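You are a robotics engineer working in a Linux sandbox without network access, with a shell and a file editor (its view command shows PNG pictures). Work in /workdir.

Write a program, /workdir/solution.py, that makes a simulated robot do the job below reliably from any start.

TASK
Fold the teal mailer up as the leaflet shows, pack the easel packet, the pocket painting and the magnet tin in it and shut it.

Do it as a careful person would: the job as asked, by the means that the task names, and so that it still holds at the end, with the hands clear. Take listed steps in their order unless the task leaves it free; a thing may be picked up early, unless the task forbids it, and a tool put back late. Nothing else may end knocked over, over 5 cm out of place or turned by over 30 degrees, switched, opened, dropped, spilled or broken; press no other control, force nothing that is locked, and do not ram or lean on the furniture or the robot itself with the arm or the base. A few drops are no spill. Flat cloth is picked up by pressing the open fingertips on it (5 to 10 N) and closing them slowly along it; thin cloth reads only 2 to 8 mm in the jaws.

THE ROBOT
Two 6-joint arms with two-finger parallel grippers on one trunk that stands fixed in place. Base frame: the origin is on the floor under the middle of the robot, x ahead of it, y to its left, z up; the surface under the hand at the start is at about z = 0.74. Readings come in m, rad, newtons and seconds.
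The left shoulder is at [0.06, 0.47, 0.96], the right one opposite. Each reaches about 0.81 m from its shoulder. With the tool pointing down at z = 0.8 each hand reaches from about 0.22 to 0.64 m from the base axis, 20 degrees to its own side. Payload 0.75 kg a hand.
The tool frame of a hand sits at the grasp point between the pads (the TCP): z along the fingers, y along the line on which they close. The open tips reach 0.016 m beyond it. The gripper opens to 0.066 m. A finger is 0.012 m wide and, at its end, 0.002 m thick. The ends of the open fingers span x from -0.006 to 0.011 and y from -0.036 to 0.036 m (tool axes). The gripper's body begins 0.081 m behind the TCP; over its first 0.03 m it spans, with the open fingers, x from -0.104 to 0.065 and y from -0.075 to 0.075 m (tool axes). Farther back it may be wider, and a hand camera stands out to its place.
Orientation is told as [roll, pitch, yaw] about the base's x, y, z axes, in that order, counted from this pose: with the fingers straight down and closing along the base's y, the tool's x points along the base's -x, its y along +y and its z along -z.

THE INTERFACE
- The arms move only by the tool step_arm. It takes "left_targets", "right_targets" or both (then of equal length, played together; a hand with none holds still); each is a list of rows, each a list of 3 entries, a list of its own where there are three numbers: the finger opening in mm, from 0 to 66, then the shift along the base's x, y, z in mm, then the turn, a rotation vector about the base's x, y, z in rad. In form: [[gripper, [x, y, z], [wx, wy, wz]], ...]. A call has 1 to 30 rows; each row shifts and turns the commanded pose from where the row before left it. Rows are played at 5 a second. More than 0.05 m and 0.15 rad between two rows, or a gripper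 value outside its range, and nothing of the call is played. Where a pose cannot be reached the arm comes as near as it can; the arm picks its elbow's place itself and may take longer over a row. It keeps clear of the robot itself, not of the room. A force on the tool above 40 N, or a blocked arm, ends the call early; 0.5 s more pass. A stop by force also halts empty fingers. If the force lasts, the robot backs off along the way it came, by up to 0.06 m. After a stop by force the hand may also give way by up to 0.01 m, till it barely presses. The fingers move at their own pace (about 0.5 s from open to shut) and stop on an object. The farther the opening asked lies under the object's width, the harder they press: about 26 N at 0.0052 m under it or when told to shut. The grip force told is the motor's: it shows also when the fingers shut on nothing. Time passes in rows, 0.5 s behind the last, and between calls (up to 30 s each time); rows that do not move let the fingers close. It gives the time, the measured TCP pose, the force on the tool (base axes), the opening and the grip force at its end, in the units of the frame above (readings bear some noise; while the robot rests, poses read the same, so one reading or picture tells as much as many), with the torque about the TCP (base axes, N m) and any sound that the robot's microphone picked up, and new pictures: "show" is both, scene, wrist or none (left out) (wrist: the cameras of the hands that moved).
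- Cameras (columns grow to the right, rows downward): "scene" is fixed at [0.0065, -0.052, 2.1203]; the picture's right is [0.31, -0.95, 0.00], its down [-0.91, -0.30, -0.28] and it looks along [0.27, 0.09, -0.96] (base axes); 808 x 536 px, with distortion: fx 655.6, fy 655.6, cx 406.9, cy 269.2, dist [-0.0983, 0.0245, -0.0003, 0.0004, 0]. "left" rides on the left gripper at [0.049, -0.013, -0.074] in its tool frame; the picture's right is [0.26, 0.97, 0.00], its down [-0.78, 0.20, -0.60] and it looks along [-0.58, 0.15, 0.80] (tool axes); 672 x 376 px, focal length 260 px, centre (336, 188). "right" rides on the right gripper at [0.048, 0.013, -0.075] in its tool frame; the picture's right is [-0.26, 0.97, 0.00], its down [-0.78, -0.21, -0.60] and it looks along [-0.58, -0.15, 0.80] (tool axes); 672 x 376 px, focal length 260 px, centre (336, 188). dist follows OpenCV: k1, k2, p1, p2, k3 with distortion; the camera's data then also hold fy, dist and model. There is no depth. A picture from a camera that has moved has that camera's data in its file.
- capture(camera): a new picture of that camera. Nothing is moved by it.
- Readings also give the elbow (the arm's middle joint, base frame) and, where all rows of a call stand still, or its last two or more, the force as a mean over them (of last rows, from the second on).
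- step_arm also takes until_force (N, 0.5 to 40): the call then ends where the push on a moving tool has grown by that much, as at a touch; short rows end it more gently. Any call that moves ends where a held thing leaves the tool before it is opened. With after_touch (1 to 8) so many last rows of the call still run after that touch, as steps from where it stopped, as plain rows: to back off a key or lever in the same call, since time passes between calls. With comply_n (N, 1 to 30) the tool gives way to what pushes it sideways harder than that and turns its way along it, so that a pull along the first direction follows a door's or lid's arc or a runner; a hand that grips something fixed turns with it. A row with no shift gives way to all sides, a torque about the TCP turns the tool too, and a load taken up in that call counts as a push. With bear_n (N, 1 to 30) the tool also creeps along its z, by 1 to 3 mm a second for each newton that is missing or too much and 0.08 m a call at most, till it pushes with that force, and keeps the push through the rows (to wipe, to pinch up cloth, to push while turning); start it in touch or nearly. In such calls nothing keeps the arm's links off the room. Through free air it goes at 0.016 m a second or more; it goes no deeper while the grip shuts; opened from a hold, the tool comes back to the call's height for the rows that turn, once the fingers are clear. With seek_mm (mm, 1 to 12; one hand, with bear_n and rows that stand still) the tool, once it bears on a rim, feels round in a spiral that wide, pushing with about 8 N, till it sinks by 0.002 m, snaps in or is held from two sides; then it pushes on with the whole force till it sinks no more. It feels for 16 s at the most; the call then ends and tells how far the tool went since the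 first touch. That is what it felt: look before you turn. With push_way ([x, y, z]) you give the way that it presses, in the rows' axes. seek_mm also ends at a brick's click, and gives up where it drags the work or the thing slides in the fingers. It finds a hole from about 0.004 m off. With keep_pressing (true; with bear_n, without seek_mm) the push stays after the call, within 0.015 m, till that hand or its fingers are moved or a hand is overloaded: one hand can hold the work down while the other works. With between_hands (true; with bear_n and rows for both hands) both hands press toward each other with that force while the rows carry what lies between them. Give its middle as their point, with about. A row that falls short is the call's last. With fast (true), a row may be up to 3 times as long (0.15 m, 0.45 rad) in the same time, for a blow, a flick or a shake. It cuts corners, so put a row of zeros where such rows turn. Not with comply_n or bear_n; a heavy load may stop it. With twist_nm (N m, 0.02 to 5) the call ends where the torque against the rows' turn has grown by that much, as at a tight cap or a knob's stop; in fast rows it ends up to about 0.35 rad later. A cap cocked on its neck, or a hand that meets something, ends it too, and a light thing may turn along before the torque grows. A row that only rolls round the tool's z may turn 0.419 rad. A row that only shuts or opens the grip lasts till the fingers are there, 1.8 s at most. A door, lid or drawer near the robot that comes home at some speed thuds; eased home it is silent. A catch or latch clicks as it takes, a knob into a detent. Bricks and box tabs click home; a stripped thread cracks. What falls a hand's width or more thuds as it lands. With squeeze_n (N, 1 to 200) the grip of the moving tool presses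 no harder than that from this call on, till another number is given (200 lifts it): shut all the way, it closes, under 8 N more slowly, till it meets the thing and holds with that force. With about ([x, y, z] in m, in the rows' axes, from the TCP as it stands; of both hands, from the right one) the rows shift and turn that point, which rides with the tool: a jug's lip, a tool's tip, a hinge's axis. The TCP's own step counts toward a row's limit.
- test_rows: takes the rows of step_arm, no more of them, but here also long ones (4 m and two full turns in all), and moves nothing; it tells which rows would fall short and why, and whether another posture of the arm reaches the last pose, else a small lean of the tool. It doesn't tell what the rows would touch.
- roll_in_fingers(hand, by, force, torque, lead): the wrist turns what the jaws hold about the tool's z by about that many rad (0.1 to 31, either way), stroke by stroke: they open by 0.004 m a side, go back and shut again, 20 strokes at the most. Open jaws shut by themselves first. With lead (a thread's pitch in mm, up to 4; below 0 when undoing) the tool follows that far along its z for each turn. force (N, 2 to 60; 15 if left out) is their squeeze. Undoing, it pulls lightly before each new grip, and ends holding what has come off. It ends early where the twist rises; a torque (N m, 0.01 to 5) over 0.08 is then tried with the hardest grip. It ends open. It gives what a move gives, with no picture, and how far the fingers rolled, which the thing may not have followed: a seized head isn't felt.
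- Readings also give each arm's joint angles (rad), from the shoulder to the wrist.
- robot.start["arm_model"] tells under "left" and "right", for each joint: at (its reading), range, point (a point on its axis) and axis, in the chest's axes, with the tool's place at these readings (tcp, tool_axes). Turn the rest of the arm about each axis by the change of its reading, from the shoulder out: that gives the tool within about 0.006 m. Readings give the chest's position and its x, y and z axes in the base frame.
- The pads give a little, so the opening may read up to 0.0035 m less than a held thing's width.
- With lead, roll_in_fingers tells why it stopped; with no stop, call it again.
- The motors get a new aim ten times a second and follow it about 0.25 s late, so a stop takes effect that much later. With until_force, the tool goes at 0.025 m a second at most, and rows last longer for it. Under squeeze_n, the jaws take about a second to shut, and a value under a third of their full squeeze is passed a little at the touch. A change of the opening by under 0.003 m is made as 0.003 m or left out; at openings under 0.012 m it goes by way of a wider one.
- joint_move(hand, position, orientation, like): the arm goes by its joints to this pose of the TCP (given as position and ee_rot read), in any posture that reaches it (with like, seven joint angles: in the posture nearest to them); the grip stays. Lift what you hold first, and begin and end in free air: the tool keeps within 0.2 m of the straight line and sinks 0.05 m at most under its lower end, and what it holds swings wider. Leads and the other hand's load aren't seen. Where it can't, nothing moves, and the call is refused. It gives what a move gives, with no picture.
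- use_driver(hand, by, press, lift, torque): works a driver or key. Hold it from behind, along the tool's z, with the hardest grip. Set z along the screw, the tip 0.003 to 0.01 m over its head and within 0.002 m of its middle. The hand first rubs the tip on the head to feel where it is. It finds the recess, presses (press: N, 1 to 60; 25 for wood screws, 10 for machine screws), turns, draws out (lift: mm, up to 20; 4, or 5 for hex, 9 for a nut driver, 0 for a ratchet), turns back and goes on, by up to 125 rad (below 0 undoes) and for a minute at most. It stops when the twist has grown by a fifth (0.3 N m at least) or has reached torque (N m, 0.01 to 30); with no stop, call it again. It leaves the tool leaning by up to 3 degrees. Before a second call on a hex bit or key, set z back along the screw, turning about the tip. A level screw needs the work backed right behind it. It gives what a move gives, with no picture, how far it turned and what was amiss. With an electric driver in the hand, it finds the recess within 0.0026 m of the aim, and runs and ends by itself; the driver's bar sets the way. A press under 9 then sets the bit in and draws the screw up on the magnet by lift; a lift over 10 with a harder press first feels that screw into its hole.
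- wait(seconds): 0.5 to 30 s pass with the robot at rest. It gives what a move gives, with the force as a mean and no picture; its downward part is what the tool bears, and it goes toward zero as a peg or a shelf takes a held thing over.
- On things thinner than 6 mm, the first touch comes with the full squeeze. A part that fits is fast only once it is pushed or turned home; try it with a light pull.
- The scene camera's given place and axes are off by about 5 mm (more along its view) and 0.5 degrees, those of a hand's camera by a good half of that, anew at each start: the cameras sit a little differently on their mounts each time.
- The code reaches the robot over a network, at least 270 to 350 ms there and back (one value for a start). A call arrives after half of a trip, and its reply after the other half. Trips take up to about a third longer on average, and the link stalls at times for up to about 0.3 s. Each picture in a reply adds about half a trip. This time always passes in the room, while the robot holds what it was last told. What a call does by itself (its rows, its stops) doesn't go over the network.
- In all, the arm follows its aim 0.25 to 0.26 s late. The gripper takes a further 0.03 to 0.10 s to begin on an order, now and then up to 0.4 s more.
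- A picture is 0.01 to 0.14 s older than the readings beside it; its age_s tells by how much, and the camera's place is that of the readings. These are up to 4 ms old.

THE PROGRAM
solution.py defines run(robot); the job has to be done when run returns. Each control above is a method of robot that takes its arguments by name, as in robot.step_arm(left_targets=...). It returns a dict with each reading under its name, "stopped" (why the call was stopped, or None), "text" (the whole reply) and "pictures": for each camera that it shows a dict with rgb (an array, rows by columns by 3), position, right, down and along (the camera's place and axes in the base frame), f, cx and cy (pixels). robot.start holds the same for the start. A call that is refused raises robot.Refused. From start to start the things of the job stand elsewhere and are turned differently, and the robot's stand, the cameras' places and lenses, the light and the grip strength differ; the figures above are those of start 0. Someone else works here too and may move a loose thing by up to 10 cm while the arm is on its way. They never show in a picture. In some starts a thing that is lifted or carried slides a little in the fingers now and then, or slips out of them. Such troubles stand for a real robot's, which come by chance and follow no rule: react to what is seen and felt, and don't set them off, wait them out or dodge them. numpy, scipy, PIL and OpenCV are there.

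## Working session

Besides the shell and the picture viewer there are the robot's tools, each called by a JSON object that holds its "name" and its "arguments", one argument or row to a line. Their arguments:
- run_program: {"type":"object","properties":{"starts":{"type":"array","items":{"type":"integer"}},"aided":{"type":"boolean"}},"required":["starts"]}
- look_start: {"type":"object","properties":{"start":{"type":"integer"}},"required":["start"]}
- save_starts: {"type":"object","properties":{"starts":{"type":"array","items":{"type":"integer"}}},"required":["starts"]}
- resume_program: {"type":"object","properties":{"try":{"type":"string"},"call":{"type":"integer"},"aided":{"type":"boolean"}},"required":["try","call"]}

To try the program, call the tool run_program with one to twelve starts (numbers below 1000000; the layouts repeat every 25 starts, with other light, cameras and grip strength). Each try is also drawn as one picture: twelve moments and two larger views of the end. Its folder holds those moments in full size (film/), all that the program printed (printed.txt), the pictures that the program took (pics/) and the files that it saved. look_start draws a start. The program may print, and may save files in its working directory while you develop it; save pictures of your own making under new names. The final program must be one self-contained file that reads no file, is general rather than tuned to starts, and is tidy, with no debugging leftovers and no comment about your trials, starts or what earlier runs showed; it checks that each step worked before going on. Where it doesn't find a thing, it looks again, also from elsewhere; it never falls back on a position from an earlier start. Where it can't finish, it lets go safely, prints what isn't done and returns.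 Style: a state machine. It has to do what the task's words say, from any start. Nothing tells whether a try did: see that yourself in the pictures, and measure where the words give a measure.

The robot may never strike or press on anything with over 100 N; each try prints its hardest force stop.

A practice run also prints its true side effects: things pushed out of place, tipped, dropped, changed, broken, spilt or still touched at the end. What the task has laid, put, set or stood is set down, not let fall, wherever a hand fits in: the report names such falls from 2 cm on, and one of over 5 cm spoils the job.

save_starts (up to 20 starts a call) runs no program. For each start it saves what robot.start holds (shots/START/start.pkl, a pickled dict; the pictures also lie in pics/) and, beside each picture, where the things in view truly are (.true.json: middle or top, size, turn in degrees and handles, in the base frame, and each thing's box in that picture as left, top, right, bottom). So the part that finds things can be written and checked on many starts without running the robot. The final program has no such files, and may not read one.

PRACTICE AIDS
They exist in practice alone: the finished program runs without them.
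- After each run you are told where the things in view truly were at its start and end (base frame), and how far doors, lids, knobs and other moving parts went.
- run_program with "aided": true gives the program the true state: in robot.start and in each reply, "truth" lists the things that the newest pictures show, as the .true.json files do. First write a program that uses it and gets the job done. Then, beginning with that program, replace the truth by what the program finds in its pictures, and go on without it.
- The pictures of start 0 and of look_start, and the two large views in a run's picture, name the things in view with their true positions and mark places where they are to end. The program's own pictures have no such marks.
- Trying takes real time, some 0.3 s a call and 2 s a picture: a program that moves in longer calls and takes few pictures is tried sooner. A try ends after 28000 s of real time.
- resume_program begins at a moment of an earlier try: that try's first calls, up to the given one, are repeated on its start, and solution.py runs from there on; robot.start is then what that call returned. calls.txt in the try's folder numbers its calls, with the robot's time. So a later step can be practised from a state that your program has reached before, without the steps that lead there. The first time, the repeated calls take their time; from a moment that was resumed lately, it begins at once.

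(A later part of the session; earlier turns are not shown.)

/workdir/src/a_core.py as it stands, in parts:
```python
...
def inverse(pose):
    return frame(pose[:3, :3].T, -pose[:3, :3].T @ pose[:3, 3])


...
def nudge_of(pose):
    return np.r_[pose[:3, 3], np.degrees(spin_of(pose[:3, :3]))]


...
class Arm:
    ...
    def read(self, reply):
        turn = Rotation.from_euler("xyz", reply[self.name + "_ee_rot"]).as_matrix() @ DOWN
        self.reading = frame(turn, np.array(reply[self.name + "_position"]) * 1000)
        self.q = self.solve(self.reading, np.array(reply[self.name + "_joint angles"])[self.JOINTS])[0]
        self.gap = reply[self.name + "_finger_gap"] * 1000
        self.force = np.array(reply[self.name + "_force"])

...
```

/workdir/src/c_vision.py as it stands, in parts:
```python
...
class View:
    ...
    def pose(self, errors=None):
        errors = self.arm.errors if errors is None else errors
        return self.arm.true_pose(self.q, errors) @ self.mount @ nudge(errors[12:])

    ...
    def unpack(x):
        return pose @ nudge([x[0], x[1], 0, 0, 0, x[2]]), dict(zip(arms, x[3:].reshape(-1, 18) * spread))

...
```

```bash
cd /workdir && ls && wc -l src/*.py && cat src/a_core.py
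```

```text
D.pkl
V.pkl
fit0.py
fit1.py
fit2.py
fit3.py
fit4.py
gen.py
kin.py
lib0.py
lib1.py
mont.py
pics
poses.txt
runs
shots
solution.py
src
start0
t.py
v
  260 src/a_core.py
   63 src/b_mailer.py
  153 src/c_vision.py
  476 total
"""Fold the teal mailer, pack three things into it and shut it.

Lengths are in mm, crease and tool angles in degrees, joint angles in rad.
The mailer's frame has its origin on the board under the middle of the floor
panel, x towards the lid, y to the left and z up.
"""
from collections import namedtuple

import cv2
import numpy as np
from scipy.optimize import least_squares
from scipy.spatial.transform import Rotation

LEFT, RIGHT = 1, -1
NAME = {LEFT: "left", RIGHT: "right"}


class Trouble(Exception):
    """A step did not work out."""


# ---------------------------------------------------------------- geometry

def skew(v):
    return np.array([[0.0, -v[2], v[1]], [v[2], 0.0, -v[0]], [-v[1], v[0], 0.0]])


def spin(vector):
    """The rotation matrix of a rotation vector."""
    return cv2.Rodrigues(np.asarray(vector, float))[0]


def spin_of(matrix):
    """The rotation vector of a rotation matrix."""
    return Rotation.from_matrix(matrix).as_rotvec()


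def rx(angle):
    return spin([np.radians(angle), 0, 0])


def ry(angle):
    return spin([0, np.radians(angle), 0])


def rz(angle):
    return spin([0, 0, np.radians(angle)])


def sin(angle):
    return np.sin(np.radians(angle))


def cos(angle):
    return np.cos(np.radians(angle))


def unit(v):
    return v / (np.linalg.norm(v, axis=-1, keepdims=True) + 1e-12)


def frame(rotation=np.eye(3), origin=(0, 0, 0)):
    pose = np.eye(4)
    pose[:3, :3], pose[:3, 3] = rotation, origin
    return pose


def inverse(pose):
    return frame(pose[:3, :3].T, -pose[:3, :3].T @ pose[:3, 3])


def carry(pose, points):
    return np.asarray(points, float) @ pose[:3, :3].T + pose[:3, 3]


def nudge(six):
    """A small motion: three shifts in mm and a rotation vector in degrees."""
    return frame(spin(np.radians(six[3:])), six[:3])


def nudge_of(pose):
    return np.r_[pose[:3, 3], np.degrees(spin_of(pose[:3, :3]))]


def yaw_of(pose):
    return np.degrees(np.arctan2(pose[1, 0], pose[0, 0]))


DOWN = np.diag([-1.0, 1.0, -1.0])


def tool(yaw=0.0, out=0.0, back=0.0):
    """The right tool pointing down, turned by yaw, then leaning out and away from the robot."""
    return ry(back) @ rx(out) @ rz(yaw) @ DOWN


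# -------------------------------------------------------------------- arms

TIP = (3.0, 0.0, 16.0)
OPEN = 66.0

# A place for the tool's point `at`, the tool's turn, the finger gap and the force to exert.
Way = namedtuple("Way", "place turn gap at force", defaults=(None, None, TIP, (0, 0, 0)))


class Arm:
    """Kinematics of one arm, with its calibration and the state of its command."""

    JOINTS = [0, 1, 3, 4, 5, 6]
    PLAY = np.radians([0.2, 0.78, 0.6, 0.24, 0.2, 0.38])
    SAG = np.radians([0.0, 0.15, 0.17, 1.3, 0.4, 0.0])
    STIFFNESS = np.array([150.0, 380.0, 330.0, 60.0, 100.0, 20.0])

    def __init__(self, side, start):
        self.side, self.name = side, NAME[side]
        model = start["arm_model"][self.name]
        chest = np.array(start["chest position"]) * 1000
        self.axes = unit(np.array(model["axis"])[self.JOINTS])
        self.points = np.array(model["point"])[self.JOINTS] * 1000 + chest
        self.zero = np.array(model["at"])[self.JOINTS]
        self.range = np.array(model["range"])[self.JOINTS]
        self.end = frame(spin(spin_of(np.array(model["tool_axes"]).T)), np.array(model["tcp"]) * 1000 + chest)
        self.errors = np.zeros(18)
        self.read(start)
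        self.aimed = self.q.copy()
        self.command = self.chain(self.q - self.sag(self.q))[0]
        self.slack = np.zeros(6)
        self.load = np.zeros(3)
        self.gap_aimed = OPEN

    def read(self, reply):
        turn = Rotation.from_euler("xyz", reply[self.name + "_ee_rot"]).as_matrix() @ DOWN
        self.reading = frame(turn, np.array(reply[self.name + "_position"]) * 1000)
        self.q = self.solve(self.reading, np.array(reply[self.name + "_joint angles"])[self.JOINTS])[0]
        self.gap = reply[self.name + "_finger_gap"] * 1000
        self.force = np.array(reply[self.name + "_force"])

    def chain(self, q):
        """The tool's pose as the motors tell it, and a point and the axis of each joint."""
        turn, shift, points, axes = np.eye(3), np.zeros(3), [], []
        for point, axis, angle in zip(self.points, self.axes, q - self.zero):
            points.append(turn @ point + shift)
            axes.append(turn @ axis)
            turn = turn @ spin(axis * angle)
            shift = points[-1] - turn @ point
        return frame(turn, shift) @ self.end, np.array(points), np.array(axes)

    def solve(self, pose, q):
        """The joint angles near q for a pose, and by how much they miss it."""
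        for _ in range(25):
            now, points, axes = self.chain(q)
            miss = np.r_[pose[:3, 3] - now[:3, 3], 200 * spin_of(pose[:3, :3] @ now[:3, :3].T)]
            if np.linalg.norm(miss) < 0.02:
                break
            jac = np.r_[np.cross(axes, now[:3, 3] - points).T, 200 * axes.T]
            step = np.linalg.solve(jac.T @ jac + 9 * np.eye(6), jac.T @ miss)
            q = q + step * min(1.0, 0.4 / (abs(step).max() + 1e-9))
        return q, np.linalg.norm(miss)

    def sag(self, q):
        """How far the links' weight pulls each joint off its command."""
        pose, p, axes = self.chain(q)
        masses = [(1, 0.79, 0.3 * p[1] + 0.7 * p[2]), (2, 0.32, (p[2] + p[3]) / 2), (3, 0.41, (p[3] + p[4]) / 2),
                  (4, 0.115, (p[4] + p[5]) / 2), (5, 0.59, carry(pose, (-24, 0, -91)))]
        torque = np.zeros(6)
        for last, mass, centre in masses:
            lever = (centre - p[:last + 1]) * mass * 0.00981
            torque[:last + 1] += axes[:last + 1, 1] * lever[:, 0] - axes[:last + 1, 0] * lever[:, 1]
        return torque * self.SAG

    def stand(self, errors):
        foot = frame(origin=self.points[1])
        return foot @ nudge(errors[6:12]) @ inverse(foot)

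    def true_pose(self, q=None, errors=None):
        errors = self.errors if errors is None else errors
        return self.stand(errors) @ self.chain((self.q if q is None else q) + errors[:6])[0]

    def joints_for(self, pose, q):
        q, miss = self.solve(inverse(self.stand(self.errors)) @ pose, q + self.errors[:6])
        q = q - self.errors[:6]
        if miss > 0.5 or q[2] < 0.42 or (q < self.range[:, 0] + 0.03).any() or (q > self.range[:, 1] - 0.03).any():
            raise Trouble(f"a pose is out of the {self.name} arm's reach")
        return q

    def course(self, ways, speed):
        """Cut ways into steps: (joint angles, finger gap, force, the point that exerts it)."""
        steps, q, gap, load = [], self.aimed, self.gap_aimed, self.load
        pose = self.true_pose(q)
        for way in ways:
            at, turn = np.array(way.at, float), pose[:3, :3]
            begin = carry(pose, at)
            shift = np.zeros(3) if way.place is None else way.place - begin
            swing = np.zeros(3) if way.turn is None else spin_of(way.turn @ turn.T)
            gap = gap if way.gap is None else way.gap
            count = int(max(np.linalg.norm(shift) / speed, np.linalg.norm(swing) / 0.115)) + 1
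            for part in np.arange(1, count + 1) / count:
                now = spin(swing * part) @ turn
                pose = frame(now, begin + shift * part - now @ at)
                q = self.joints_for(pose, q)
                steps.append((q, gap, load + (way.force - load) * part, at))
            load = np.array(way.force, float)
        return steps

    def row(self, q, gap, load, at):
        """The row for one step, led ahead of the joints' friction, sag and give."""
        self.slack = np.clip(self.slack + (q - self.aimed) / 0.001, -1, 1)
        pose, points, axes = self.chain(q)
        give = np.cross(axes, carry(pose, at) - points) @ load / 1000 / self.STIFFNESS
        command = self.chain(q - self.sag(q) + self.slack * self.PLAY + give)[0]
        shift = command[:3, 3] - self.command[:3, 3]
        swing = spin_of(command[:3, :3] @ self.command[:3, :3].T)
        shift *= min(1.0, 49.5 / (np.linalg.norm(shift) + 1e-9))
        swing *= min(1.0, 0.149 / (np.linalg.norm(swing) + 1e-9))
        self.command = frame(spin(swing) @ self.command[:3, :3], self.command[:3, 3] + shift)
        self.aimed, self.gap_aimed, self.load = q, gap, load
        return [float(gap), shift.tolist(), swing.tolist()]


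class Rig:
    """Both arms, moved along ways that are given in the base frame."""

    def __init__(self, robot):
        self.robot, self.reply = robot, robot.start
        self.arms = {side: Arm(side, robot.start) for side in NAME}

    def call(self, control, **arguments):
        try:
            self.reply = getattr(self.robot, control)(**arguments)
        except self.robot.Refused as refusal:
            raise Trouble(f"{control} was refused: {refusal}")
        for arm in self.arms.values():
            arm.read(self.reply)
        return self.reply

    def jump(self, side, pose):
        """Go to a pose by the joints; after this the commanded pose is known exactly."""
        arm = self.arms[side]
        arm.aimed = arm.q
        q = arm.course([Way(pose[:3, 3], pose[:3, :3], at=(0, 0, 0))], 40)[-1][0]
        command = arm.chain(q - arm.sag(q))[0]
        self.call("joint_move", hand=arm.name, position=(command[:3, 3] / 1000).tolist(),
                  orientation=Rotation.from_matrix(command[:3, :3] @ DOWN).as_euler("xyz").tolist(),
                  like=np.insert(q, 2, 0.0).tolist())
        arm.command, arm.aimed, arm.slack, arm.load = command, q, np.zeros(6), np.zeros(3)

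    def move(self, ways, speed=32.0, show="none", **options):
        """Play the ways of one hand or of both, given as {side: [Way, ...]}."""
        courses = {side: self.arms[side].course(ways[side], speed) for side in ways}
        length = max(map(len, courses.values()))
        for first in range(0, length, 30):
            span = range(first, min(first + 30, length))
            rows = {NAME[side] + "_targets": [self.arms[side].row(*steps[min(i, len(steps) - 1)]) for i in span]
                    for side, steps in courses.items()}
            reply = self.call("step_arm", show=show if span.stop == length else "none", **rows, **options)
            if reply["stopped"] or "out of reach" in reply["text"]:
                for side in ways:
                    self.jump(side, self.arms[side].true_pose())
                raise Trouble(f"a move ended early: {reply['stopped'] or 'out of reach'}")
        return reply
```

```bash
cd /workdir && cat src/b_mailer.py src/c_vision.py && cat t.py && cat lib1.py
```

```text
# ------------------------------------------------------------------ mailer

BOARD_Z = 748.8
CARD = 2.9
HALF_X, HALF_Y = 54.0, 88.2

Panel = namedtuple("Panel", "parent pivot axis outline")


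def mirrored(half):
    """A whole outline from its left half, anticlockwise."""
    half = np.array(half, float)
    return np.r_[half, half[::-1] * [1, -1]]


def cut_panels():
    """The panels of the flat blank, each after the one that it hangs on."""
    panels = {
        "floor": Panel(None, (0, 0), (0, 1), mirrored([(54, 88.2), (-54, 88.2)])),
        "front": Panel("floor", (-54, 0), (0, 1), mirrored([(-54, 85), (-123, 85), (-123, 11.2), (-115, 8), (-112, 2)])),
        "back": Panel("floor", (54, 0), (0, -1), mirrored([(123, 85), (54, 85)])),
        "lid": Panel("back", (123, 0), (0, -1), mirrored([(228, 77), (123, 77)])),
        "flap": Panel("lid", (228, 0), (0, -1),
                      mirrored([(291.1, 52.3), (287.7, 63.2), (278.4, 70.8), (268.4, 72.6), (228, 72.5)])),
    }
    ear = np.array([(121.2, 85), (119.4, 110.6), (105.2, 135.2), (61, 135.2), (57.2, 131.5), (57.2, 85)])
    wing = [(222, 77), (200.4, 137.4), (170.3, 137.4), (150.3, 121.8), (136.9, 106.9), (129.8, 94.5), (124.9, 77)]
    inner = [(51.3, 164.2), (48.4, 231.8), (38, 231.8), (37, 234.8), (18, 234.8), (17, 231.8)]
    inner += [(-x, y) for x, y in inner[::-1]]
    for side, name in NAME.items():
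        for part, parent, pivot, outline in (
                ("front ear", "front", 85, ear[::-1] * [-1, 1]),
                ("back ear", "back", 85, ear),
                ("wing", "lid", 77, wing),
                ("outer", "floor", 88.2, [(55.5, 88.2), (55.5, 157.3), (-55.5, 157.3), (-55.5, 88.2)]),
                ("top", name + " outer", 157.3, [(51.5, 157.3), (51.3, 164.2), (-51.3, 164.2), (-51.5, 157.3)]),
                ("inner", name + " top", 164.2, inner)):
            outline = (np.array(outline, float) * [1, side])[::side]
            panels[f"{name} {part}"] = Panel(parent, (0, pivot * side), (side, 0), outline)
    return panels


PANELS = cut_panels()
BLANK = mirrored([
    (291.1, 52.3), (287.7, 63.2), (278.4, 70.8), (268.4, 72.6), (228, 72.5), (228, 77), (222, 77.3), (200.4, 137.4),
    (170.3, 137.4), (150.3, 121.8), (136.9, 106.9), (129.8, 94.5), (124.9, 77.3), (123, 77), (123, 85), (121.1, 85.1),
    (119.4, 110.6), (105.2, 135.2), (61, 135.2), (55.5, 131.5), (55.5, 160), (51.5, 160), (48.4, 231.8), (38, 231.8),
    (37, 234.8), (18, 234.8), (17, 231.8), (-17, 231.8), (-18, 234.8), (-37, 234.8), (-38, 231.8), (-48.4, 231.8),
    (-51.5, 160), (-55.5, 160), (-55.5, 131.5), (-61, 135.2), (-105.2, 135.2), (-119.4, 110.6), (-121.1, 85.1),
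    (-123, 85), (-123, 11.2), (-115, 8), (-112, 2)])


def panel_poses(pose, angles):
    """Where the flat blank's coordinates of each panel lie when the creases have these angles."""
    poses = {"floor": pose}
    for name, panel in PANELS.items():
        if panel.parent:
            pivot = np.array([*panel.pivot, CARD / 2])
            turn = spin(np.array([*panel.axis, 0]) * np.radians(angles[name]))
            poses[name] = poses[panel.parent] @ frame(turn, pivot - turn @ pivot)
    return poses


# ----------------------------------------------------------------- cameras

class View:
    """A picture of a hand's camera, with the arm's state when it was taken."""

    def __init__(self, picture, arm):
        self.arm, self.q, self.gap = arm, arm.q, arm.gap
        self.rgb, self.f = picture["rgb"], picture["f"]
        self.centre = np.array([picture["cx"], picture["cy"]]) - 0.5
        axes = spin(spin_of(np.array([picture[key] for key in ("right", "down", "along")]).T))
        self.mount = inverse(arm.reading) @ frame(axes, np.array(picture["position"]) * 1000)

    def pose(self, errors=None):
        errors = self.arm.errors if errors is None else errors
        return self.arm.true_pose(self.q, errors) @ self.mount @ nudge(errors[12:])

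    def pixels(self, points):
        """The pixels of points that are given in the camera's frame."""
        return points[..., :2] / np.maximum(points[..., 2:], 1.0) * self.f + self.centre

    def smooth(self):
        return cv2.GaussianBlur(self.rgb.astype(np.float32), (0, 0), 0.7)


def sample(image, pixels):
    pixels = np.clip(pixels, -9, 9999).astype(np.float32)
    return cv2.remap(image, pixels[..., 0], pixels[..., 1], cv2.INTER_LINEAR)


def is_teal(rgb):
    red, green, blue = rgb[..., 0], rgb[..., 1], rgb[..., 2]
    return np.minimum(green, blue * 1.25) - red > 0.09 * (red + green + blue + 15)


def is_wood(rgb):
    red, green, blue = rgb[..., 0], rgb[..., 1], rgb[..., 2]
    return (red - blue > 0.07 * (red + green + blue + 15)) & (red > 55)


def blank_edges(step=3.0):
    """Points along the flat blank's outline and its outward normals there."""
    points, normals = [], []
    for a, b in zip(BLANK, np.roll(BLANK, -1, 0)):
        length, along = np.linalg.norm(b - a), unit(b - a)
        for distance in np.arange(2.5, length - 2.5, step) if length > 8 else ():
            points.append(a + along * distance)
            normals.append((along[1], -along[0], 0))
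    return np.array(points), np.array(normals)


def search_blank(view):
    """Where the flat blank roughly lies in a view, by trying all places and turns."""
    cell, corner = 5.0, np.array([-200.0, -700.0])
    x, y = np.meshgrid(np.arange(240) * cell + corner[0], np.arange(280) * cell + corner[1], indexing="ij")
    rgb = sample(view.smooth(), view.pixels(carry(inverse(view.pose()), np.dstack([x, y, 0 * x + BOARD_Z]))))
    votes = is_teal(rgb).astype(np.float32) - is_wood(rgb)
    best = (0.0, None)
    for yaw in range(-30, 31, 2):
        shape = np.zeros((131, 131), np.float32)
        outline = BLANK @ rz(yaw)[:2, :2].T / cell + 65
        cv2.fillPoly(shape, [np.round(outline[:, ::-1] * 16).astype(np.int32)], 1.0, shift=4)
        _, score, _, (column, row) = cv2.minMaxLoc(cv2.matchTemplate(votes, shape / shape.sum(), cv2.TM_CCORR))
        if score > best[0]:
            best = (score, frame(rz(yaw), [*(corner + cell * (np.array([row, column]) + 65)), BOARD_Z]))
    return best[1] if best[0] > 0.15 else None


def fit_blank(view, guess):
    """The camera's pose in the flat blank's frame and a weight matrix for it, or None."""
    points, normals = blank_edges()
    image, camera = view.smooth(), inverse(guess) @ view.pose()
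    for reach in (20, 14, 8, 4, 3):
        facing = ((camera[:2, 3] - points) * normals[:, :2]).sum(1) > 0
        edge = np.c_[points, np.where(facing, 0, CARD)]
        seen = carry(inverse(camera), edge)
        pixels = view.pixels(seen)
        along = unit(view.pixels(carry(inverse(camera), edge + np.cross([0, 0, 0.1], normals))) - pixels)
        across = np.c_[-along[:, 1], along[:, 0]]
        offsets = np.arange(-reach - 5, reach + 5.1, 0.5)
        rgb = sample(image, pixels[:, None] + across[:, None] * offsets[:, None])
        teal, wood, slope = is_teal(rgb), is_wood(rgb), np.gradient(rgb[..., 0], axis=1)
        score = slope[:, 10:-10] * (teal[:, :-20] | teal[:, 5:-15]) * (wood[:, 15:-5] & wood[:, 18:-2])
        found = np.flatnonzero((score.max(1) > 3) & (seen[:, 2] > 30))
        if len(found) < 80:
            return None
        near = score[found].argmax(1)[:, None] + np.arange(7, 14)
        weight = np.maximum(slope[found[:, None], near], 0) ** 2
        hits = pixels[found] + across[found] * ((offsets[near] * weight).sum(1) / weight.sum(1))[:, None]

        def misses(six):
            moved = view.pixels(carry(inverse(nudge(six)), seen[found]))
            return np.r_[((moved - hits) * across[found]).sum(1), six * reach * np.repeat([0.01, 0.035], 3)]

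        fit = least_squares(misses, np.zeros(6), loss="cauchy", f_scale=max(0.4, reach / 6), max_nfev=15)
        camera = camera @ nudge(fit.x)
    if np.mean(abs(fit.fun) < 0.6) < 0.75:
        return None
    spread = np.linalg.inv(fit.jac.T @ fit.jac) * 0.25 + np.diag(np.repeat([0.3, 0.1], 3) ** 2)
    return camera, np.linalg.cholesky(np.linalg.inv(spread)).T


FINGER_EDGES = np.array([[(14.1, 14.7, -12.9), (8.3, 2.1, 16.3)], [(7.4, 0, 16), (-1.4, 0, 16)],
                         [(-1.4, 0, 16), (-18.3, 4.7, -30.3)]])


def fit_fingers(views):
    """A function that tells how badly a camera mount error fits the open fingers' outline."""
    view = views[0]
    image = cv2.GaussianBlur(np.percentile([v.rgb[..., 1] for v in views], 80, axis=0).astype(np.float32), (0, 0), 1)
    runs = np.repeat(FINGER_EDGES[:, 1] - FINGER_EDGES[:, 0], 10, 0)
    points = np.repeat(FINGER_EDGES[:, 0], 10, 0) + runs * np.tile(np.linspace(0.1, 0.9, 10), 3)[:, None]
    points = points + [0, view.gap / 2, 0]
    points, runs = np.r_[points, points * [1, -1, 1]], np.r_[runs, runs * [-1, 1, -1]]

    def project(six, what=points):
        return view.pixels(carry(inverse(view.mount @ nudge(six)), what))

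    def misses(six):
        return ((project(six) - hits) * across).sum(1)

    shift = np.zeros(3)
    for reach in (25, 16, 8, 4, 3):
        six = np.r_[shift, 0, 0, 0]
        along = unit(project(six, points + runs * 0.01) - project(six))
        across, offsets = np.c_[-along[:, 1], along[:, 0]], np.arange(-reach, reach, 0.25)
        slope = np.gradient(np.log(sample(image, project(six)[:, None] + across[:, None] * offsets[:, None]) + 60), axis=1)
        hits = project(six) + across * offsets[slope.argmax(1)][:, None]
        shift = least_squares(lambda s: misses(np.r_[s, 0, 0, 0]), shift, loss="cauchy", f_scale=reach / 4).x
    return misses


def calibrate(sightings, pose):
    """Fit both arms' errors and the blank's pose to (view, camera pose, weight) triples."""
    arms = {view.arm.side: view.arm for view, _, _ in sightings}
    fingers = {side: fit_fingers([v for v, _, _ in sightings if v.arm.side == side]) for side in arms}
    spread = np.array([0.7, 0.4, 0.4, 2, 2, 4, 2, 2, 2, 0.25, 0.25, 0.25, 3, 3, 3, 0.25, 0.25, 0.25])

    def unpack(x):
        return pose @ nudge([x[0], x[1], 0, 0, 0, x[2]]), dict(zip(arms, x[3:].reshape(-1, 18) * spread))

    def misses(x):
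        blank, errors = unpack(x)
        parts = [weight @ nudge_of(inverse(blank @ camera) @ view.pose(errors[view.arm.side]))
                 for view, camera, weight in sightings]
        return np.concatenate(parts + [fingers[side](errors[side][12:]) * 0.3 for side in arms] + [x[3:]])

    fit = least_squares(misses, np.zeros(3 + 18 * len(arms)), loss="soft_l1", f_scale=3.0, max_nfev=20)
    blank, errors = unpack(fit.x)
    for side, arm in arms.items():
        arm.errors = errors[side]
    return blank, np.median(abs(fit.fun[:6 * len(sightings)]))
import pickle,time
exec(''.join(open(f'src/{n}.py').read() for n in('a_core','b_mailer','c_vision')))
np.set_printoptions(suppress=True,linewidth=200,precision=2)
for s in (22,23,7):
    L=pickle.load(open(f'runs/009_start{s}/log.pkl','rb')); st=pickle.load(open(f'shots/{s}/start.pkl','rb'))
    S={};t=time.time()
    for side in NAME:
        arm=Arm(side,st); S[side]=[]
        for tag,cmd,r in L:
            if tag==arm.name:
                arm.read(r); v=View(r['pictures'][tag],arm); g=search_blank(v); f=g is not None and fit_blank(v,g)
                if f: S[side].append((v,*f)); G=g
        print(len(S[side]),time.time()-t)
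    for sl in (slice(0,None,5),slice(1,None,4),slice(None)):
        t=time.time(); B,e=calibrate(S[1][sl]+S[-1][sl],G)
        print(s,B[:3,3],yaw_of(B),e,time.time()-t)
        for side in NAME:
            d=np.array([carry(B@c@inverse(v.mount@nudge(v.arm.errors[12:])),TIP)-carry(v.arm.true_pose(v.q),TIP) for v,c,w in S[side]])
            print('   ',S[side][0][0].arm.errors,np.percentile(np.linalg.norm(d,axis=1),[50,90]))
import numpy as np, pickle
from scipy.spatial.transform import Rotation as Rot
np.set_printoptions(suppress=True,linewidth=220,precision=1)
R0=np.diag([-1.,1,-1])
def ori(r=0,p=0,y=0): return Rot.from_euler('xyz',[r,p,y],degrees=True).as_matrix()@R0
def rx(a): return Rot.from_euler('x',a,degrees=True).as_matrix()
def ry(a): return Rot.from_euler('y',a,degrees=True).as_matrix()
def rz(a): return Rot.from_euler('z',a,degrees=True).as_matrix()
SH={'front wall':'F','back wall':'B','lid':'Lid','tuck flap':'T','left outer wall':'LO','left wall top':'LT','left inner wall':'LI','right outer wall':'RO','right wall top':'RT','right inner wall':'RI','left front ear':'LFe','left back ear':'LBe','right front ear':'RFe','right back ear':'RBe','left lid wing':'LW','right lid wing':'RW'}
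class Rig:
    def __init__(s,robot,c):
        s.r=robot; s.last=robot.start; s.cmd={}; s.g={}; s.log=[]; s.c=np.array(c,float); s.n=0
        for h in ('left','right'):
            s.cmd[h]=s.pose(h); s.g[h]=min(66,s.last[h+'_finger_gap']*1000)
    def pose(s,h):
        return np.array(s.last[h+'_position'])*1000-s.c,Rot.from_euler('xyz',s.last[h+'_ee_rot']).as_matrix()@R0
    def truth(s):
        o=''
        for t in s.last.get('truth',[]):
            if t['name']=='teal mailer': o=f"M{np.array(t['centre'])*1000-s.c} {t['yaw']+90} {t['tilt']} "+o
            if 'now' in t and abs(t['now'])>0.4: o+=f"{SH[t['name'][12:]]}={t['now']:.0f} "
        return o
    def go(s,h,way,off=(0,0,16),v=30,w=0.13,show='none',tag='',**kw):
        off=np.array(off,float); rows=[]; P,R=s.cmd[h]; g=s.g[h]
        if isinstance(way,tuple): way=[way]
        for p1,R1,g1 in way:
            p0=P+R@off; p1=p0 if p1 is None else np.array(p1,float); R1=R if R1 is None else R1; g=g if g1 is None else g1
            dr=Rot.from_matrix(R1@R.T).as_rotvec()
            n=max(1,int(np.ceil(np.linalg.norm(p1-p0)/v)),int(np.ceil(np.linalg.norm(dr)/w)))
            for i in range(1,n+1):
                R=Rot.from_rotvec(dr/n).as_matrix()@R; Pn=p0+(p1-p0)*i/n-R@off
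                rows.append([float(g),(Pn-P).tolist(),(dr/n).tolist()]); P=Pn
        for i in range(0,len(rows),30):
            s.last=s.r.step_arm(show=show if i+30>=len(rows) else 'none',**{h+'_targets':rows[i:i+30]},**kw); s.n+=1
            if s.last['stopped']: break
            if 'out of reach' in s.last['text']: print(s.last['text']); s.save(); raise SystemError('reach')
        s.cmd[h]=(P,R); s.g[h]=g; p,Rm=s.pose(h)
        ex=[l for l in s.last['text'].split('\n') if not l.startswith(('left_','right_','time','chest','left joints','right joints','stops so'))]
        print(s.n,tag,h[0],'t',s.last['time'],'cmd',P+R@off,'is',p+Rm@off,'F',s.last[h+'_force'],'g%.1f'%(s.last[h+'_finger_gap']*1000),'|',s.truth(),ex or '')
        if s.last['stopped']: s.cmd[h]=(p,Rm)
        s.log.append((tag,dict(s.cmd),s.last))
        return p+Rm@off
    def wait(s,t):
        s.last=s.r.wait(seconds=t); s.n+=1; print(s.n,'wait',s.last['time'],s.truth())
    def save(s,n='log.pkl'): pickle.dump(s.log,open(n,'wb'))
```

```bash
cd /workdir && python - <<'E'
import re
s=open('src/c_vision.py').read()
old=s[s.index("    fit = least_squares(misses, np.zeros(3 + 18"):]
new='''    x, trust = np.zeros(3 + 18 * len(arms)), np.ones(len(sightings))
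    for _ in range(3):
        fit = least_squares(misses, x, x_scale=100.0, max_nfev=4)
        x, off = fit.x, np.linalg.norm(fit.fun[:6 * len(trust)].reshape(-1, 6), axis=1) / trust
        trust = np.minimum(1.0, 6.0 / off)
    blank, errors = unpack(x)
    for side, arm in arms.items():
        arm.errors = errors[side]
    return blank, np.median(off)
'''
s=s.replace(old,new)
s=s.replace('''        parts = [weight @ nudge_of(inverse(blank @ camera) @ view.pose(errors[view.arm.side]))
                 for view, camera, weight in sightings]''','''        parts = [share * weight @ nudge_of(inverse(blank @ camera) @ view.pose(errors[view.arm.side]))
                 for share, (view, camera, weight) in zip(trust, sightings)]''')
open('src/c_vision.py','w').write(s)
E
python t.py; cat solution.py | tail -40; cat poses.txt | head -60; cat gen.py
```

```text
26 2.429708242416382
26 4.76133131980896
22 [334.37 -20.52 748.8 ] 0.23459058085131382 1.4972805610549793 0.8281955718994141
    [-0.01  0.   -0.    0.06 -0.02 -0.01  0.    1.1   0.12  0.07 -0.13  0.    0.31  0.   -2.47  0.04  0.09 -0.02] [0.69 1.6 ]
    [-0.    0.    0.   -0.01  0.   -0.03 -0.   -1.1   0.26 -0.17 -0.3  -0.   -1.75  0.85  3.96 -0.26 -0.13  0.03] [0.59 1.  ]
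22 [335.06 -21.27 748.8 ] 0.18366861304393975 1.5786473946723973 0.9547631740570068
    [-0.01  0.   -0.01  0.05 -0.02 -0.01  0.    2.04  0.61 -0.03 -0.02  0.    0.08 -0.78 -2.02  0.18  0.05  0.01] [0.63 1.51]
    [-0.    0.   -0.   -0.01  0.01 -0.03 -0.   -2.04 -0.39 -0.21 -0.17 -0.   -1.62  0.83  3.91 -0.19 -0.18  0.01] [0.8  1.16]
22 [334.87 -20.36 748.8 ] 0.22985631284641095 1.6954006543041555 3.0174386501312256
    [-0.01  0.   -0.01  0.06 -0.02 -0.01 -0.    1.77 -0.64 -0.06 -0.08 -0.   -0.51  0.09 -2.87  0.16  0.22 -0.2 ] [0.38 0.9 ]
    [-0.    0.   -0.   -0.01  0.   -0.03 -0.   -1.77 -0.09 -0.12 -0.3   0.   -1.35  1.01  3.76 -0.18 -0.21  0.1 ] [0.41 0.68]
24 2.225642204284668
26 4.618818759918213
23 [337.17 -23.67 748.8 ] 0.9317115872250815 1.5548102256849978 0.644808292388916
    [ 0.    0.   -0.01 -0.03  0.    0.12 -0.    0.97 -0.54  0.12  0.17  0.    0.75  1.17  7.48  0.19  0.12  0.28] [0.78 1.49]
    [-0.   -0.01 -0.01  0.03 -0.03  0.02  0.   -0.97 -0.37  0.01  0.29 -0.    1.29  0.99 -0.97 -0.34 -0.02  0.  ] [0.64 1.2 ]
23 [336.95 -25.24 748.8 ] 0.928920363388183 1.9543903453621134 0.733931303024292
    [ 0.    0.   -0.01 -0.03  0.    0.12 -0.    0.42 -0.69  0.24  0.1  -0.    0.63  1.45  8.12  0.09  0.13  0.16] [0.71 1.23]
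    [-0.01 -0.01 -0.    0.03 -0.04  0.01  0.   -0.42 -0.12  0.19  0.52 -0.    1.38  1.48 -0.84 -0.33 -0.3  -0.03] [1.02 1.95]
23 [336.77 -23.89 748.8 ] 0.9570566562318422 1.6798706466954516 2.6778135299682617
    [ 0.   -0.   -0.01 -0.03  0.    0.12 -0.    0.45 -0.73  0.24  0.21 -0.    1.07  1.39  7.44  0.11  0.06  0.38] [0.41 0.68]
    [-0.01 -0.01 -0.    0.04 -0.04  0.02  0.   -0.45  0.15 -0.02  0.64 -0.    1.47  1.13 -1.07 -0.26 -0.17 -0.1 ] [0.47 0.83]
26 2.2378926277160645
26 4.2902748584747314
7 [341.24 -23.04 748.8 ] 0.7614879763284537 1.6366515494073663 0.6879868507385254
    [ 0.    0.   -0.01  0.01 -0.03 -0.11 -0.    0.67 -0.36 -0.02  0.08 -0.    1.84 -1.27 -2.84 -0.17 -0.49  0.02] [0.91 2.02]
    [-0.   -0.01 -0.   -0.   -0.02  0.03 -0.   -0.67  0.03  0.07  0.31 -0.    1.67 -0.    4.88  0.05  0.17  0.17] [0.49 0.84]
7 [341.41 -23.42 748.8 ] 0.7287717244189774 1.706972189894139 0.7183806896209717
    [ 0.    0.   -0.01  0.01 -0.03 -0.11 -0.    0.09 -0.39 -0.05  0.13 -0.    2.64 -0.57 -2.53 -0.13 -0.41 -0.03] [0.63 1.68]
    [-0.01 -0.01  0.   -0.   -0.02  0.03  0.   -0.09 -0.02  0.15  0.4  -0.    2.05  0.34  4.87  0.04  0.05  0.08] [0.78 1.54]
7 [341.2  -23.16 748.8 ] 0.7807527276529914 1.679294612714132 2.8992602825164795
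    [ 0.   -0.   -0.01  0.01 -0.03 -0.1  -0.    0.5  -0.86  0.12  0.2  -0.    2.72 -0.64 -3.27 -0.06 -0.61  0.24] [0.41 0.72]
    [-0.01 -0.01 -0.    0.   -0.02  0.03  0.   -0.5   0.34 -0.04  0.57 -0.    1.92  0.1   4.82  0.13  0.05  0.13] [0.4 0.8]
        o=''
        for t in s.last.get('truth',[]):
            if t['name']=='teal mailer': o=f"M{np.array(t['centre'])*1000-s.c} {t['yaw']+90} {t['tilt']} "+o
            if 'now' in t and abs(t['now'])>0.4: o+=f"{SH[t['name'][12:]]}={t['now']:.0f} "
        return o
    def go(s,h,way,off=(0,0,16),v=30,w=0.13,show='none',tag='',**kw):
        off=np.array(off,float); rows=[]; P,R=s.cmd[h]; g=s.g[h]
        if isinstance(way,tuple): way=[way]
        for p1,R1,g1 in way:
            p0=P+R@off; p1=p0 if p1 is None else np.array(p1,float); R1=R if R1 is None else R1; g=g if g1 is None else g1
            dr=Rot.from_matrix(R1@R.T).as_rotvec()
            n=max(1,int(np.ceil(np.linalg.norm(p1-p0)/v)),int(np.ceil(np.linalg.norm(dr)/w)))
            for i in range(1,n+1):
                R=Rot.from_rotvec(dr/n).as_matrix()@R; Pn=p0+(p1-p0)*i/n-R@off
                rows.append([float(g),(Pn-P).tolist(),(dr/n).tolist()]); P=Pn
        for i in range(0,len(rows),30):
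            s.last=s.r.step_arm(show=show if i+30>=len(rows) else 'none',**{h+'_targets':rows[i:i+30]},**kw); s.n+=1
            if s.last['stopped']: break
            if 'out of reach' in s.last['text']: print(s.last['text']); s.save(); raise SystemError('reach')
        s.cmd[h]=(P,R); s.g[h]=g; p,Rm=s.pose(h)
        ex=[l for l in s.last['text'].split('\n') if not l.startswith(('left_','right_','time','chest','left joints','right joints','stops so'))]
        print(s.n,tag,h[0],'t',s.last['time'],'cmd',P+R@off,'is',p+Rm@off,'F',s.last[h+'_force'],'g%.1f'%(s.last[h+'_finger_gap']*1000),'|',s.truth(),ex or '')
        if s.last['stopped']: s.cmd[h]=(p,Rm)
        s.log.append((tag,dict(s.cmd),s.last))
        return p+Rm@off
    def wait(s,t):
        s.last=s.r.wait(seconds=t); s.n+=1; print(s.n,'wait',s.last['time'],s.truth())
    def save(s,n='log.pkl'): pickle.dump(s.log,open(n,'wb'))
POSES=[[346.0, -129.0, 859.0, -1.333, 2.333, 0.178], [406.0, -226.0, 929.0, -2.617, 0.868, 0.19], [429.0, -68.0, 872.0, -1.664, 2.497, -0.274], [431.0, -213.0, 869.0, -1.863, 2.376, 0.515], [405.0, -134.0, 914.0, -1.351, 2.639, 0.318], [295.0, -220.0, 857.0, -2.227, 1.815, 0.01], [414.0, -119.0, 888.0, -2.93, -0.15, -0.151], [500.0, -226.0, 930.0, -2.399, 1.417, 0.693], [353.0, -126.0, 823.0, -1.79, 2.186, 0.273], [306.0, -251.0, 839.0, 0.065, 2.818, 0.872], [489.0, -130.0, 907.0, -0.358, -2.483, -0.821], [336.0, -210.0, 916.0, -0.513, -2.809, -0.746], [369.0, -119.0, 840.0, 0.347, 2.698, 0.442], [389.0, -213.0, 888.0, -0.456, 2.968, 0.653], [370.0, -137.0, 870.0, 0.672, -2.703, -0.655], [437.0, -248.0, 922.0, -1.4, 2.69, 0.375], [476.0, -77.0, 948.0, -0.307, 3.063, 0.443], [324.0, -204.0, 920.0, -0.032, 2.639, 1.131], [468.0, -142.0, 942.0, -0.549, -2.916, -0.711], [294.0, -252.0, 931.0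, -0.338, 2.624, 0.337], [379.0, -80.0, 895.0, -1.888, 1.954, -0.067], [370.0, -281.0, 851.0, 0.503, -2.816, -1.116], [370.0, -77.0, 865.0, -0.002, -2.475, -1.088], [347.0, -232.0, 923.0, 1.427, -2.669, -0.44], [376.0, -119.0, 932.0, -2.768, 0.869, 0.387], [288.0, -214.0, 918.0, -2.452, 0.536, -0.21]]
def run(robot):
    g=Rig(robot,[0,0,0]); M=np.diag([1.,-1,1]); o=(0,0,0)
    g.truth=lambda:''
    g.go('left',([330,400,980],ori(),66),o,v=45)
    for h,m in (('right',np.eye(3)),('left',M)):
        g.go(h,(m@[330,-300,950],ori(),66),o,v=45)
        for p in POSES:
            g.go(h,(m@p[:3],m@Rot.from_rotvec(p[3:]).as_matrix()@m,66),o,show='wrist',tag=h,w=.145)
        g.go(h,(m@[330,-400,980],ori(),66),o,v=45,show='scene')
    g.save()
    print('\n'*2000)
POSES=[[346.0, -129.0, 859.0, -1.333, 2.333, 0.178], [406.0, -226.0, 929.0, -2.617, 0.868, 0.19], [429.0, -68.0, 872.0, -1.664, 2.497, -0.274], [431.0, -213.0, 869.0, -1.863, 2.376, 0.515], [405.0, -134.0, 914.0, -1.351, 2.639, 0.318], [295.0, -220.0, 857.0, -2.227, 1.815, 0.01], [414.0, -119.0, 888.0, -2.93, -0.15, -0.151], [500.0, -226.0, 930.0, -2.399, 1.417, 0.693], [353.0, -126.0, 823.0, -1.79, 2.186, 0.273], [306.0, -251.0, 839.0, 0.065, 2.818, 0.872], [489.0, -130.0, 907.0, -0.358, -2.483, -0.821], [336.0, -210.0, 916.0, -0.513, -2.809, -0.746], [369.0, -119.0, 840.0, 0.347, 2.698, 0.442], [389.0, -213.0, 888.0, -0.456, 2.968, 0.653], [370.0, -137.0, 870.0, 0.672, -2.703, -0.655], [437.0, -248.0, 922.0, -1.4, 2.69, 0.375], [476.0, -77.0, 948.0, -0.307, 3.063, 0.443], [324.0, -204.0, 920.0, -0.032, 2.639, 1.131], [468.0, -142.0, 942.0, -0.549, -2.916, -0.711], [294.0, -252.0, 931.0, -0.338, 2.624, 0.337], [379.0, -80.0, 895.0, -1.888, 1.954, -0.067], [370.0, -281.0, 851.0, 0.503, -2.816, -1.116], [370.0, -77.0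, 865.0, -0.002, -2.475, -1.088], [347.0, -232.0, 923.0, 1.427, -2.669, -0.44], [376.0, -119.0, 932.0, -2.768, 0.869, 0.387], [288.0, -214.0, 918.0, -2.452, 0.536, -0.21]]
from kin import *
from lib1 import ori,rx,ry,rz
rng=np.random.default_rng(1)
out=[]; q=None; prev=(np.array([.33,-.3,.95]),ori())
q=ik('right',*prev)[0]
while len(out)<26:
    near=len(out)%2==0
    p=np.array([rng.uniform(.27,.5),-rng.uniform(.05,.15) if near else -rng.uniform(.2,.3),rng.uniform(.82,.95)])
    R=rx(rng.uniform(-5,50))@ry(rng.uniform(-25,25))@ori(0,0,rng.uniform(-30,200))
    C=p+R@[.048,0,-.075]; d=R@[-.25,0,.97]; g=C+d*(.75-C[2])/d[2]
    if d[2]>-.55 or not(.28<g[0]<.55 and -.2<g[1]<.1): continue
    qq=q; ok=True; dr=Rot.from_matrix(R@prev[1].T).as_rotvec()
    if np.linalg.norm(dr)>1.6: continue
    for t in np.linspace(.1,1,10):
        q2,e=ik('right',prev[0]+(p-prev[0])*t,Rot.from_rotvec(dr*t).as_matrix()@prev[1],qq)
        if e>1e-4 or q2[3]<.65 or q2[5]<.35 or q2[5]>2.1 or abs(q2[6])>2.9: ok=False;break
        qq=q2
    if ok: q=qq; prev=(p,R); out.append((p*1000).round().tolist()+Rot.from_matrix(R).as_rotvec().round(3).tolist())
open('poses.txt','w').write('POSES='+repr(out)+'\n')
```

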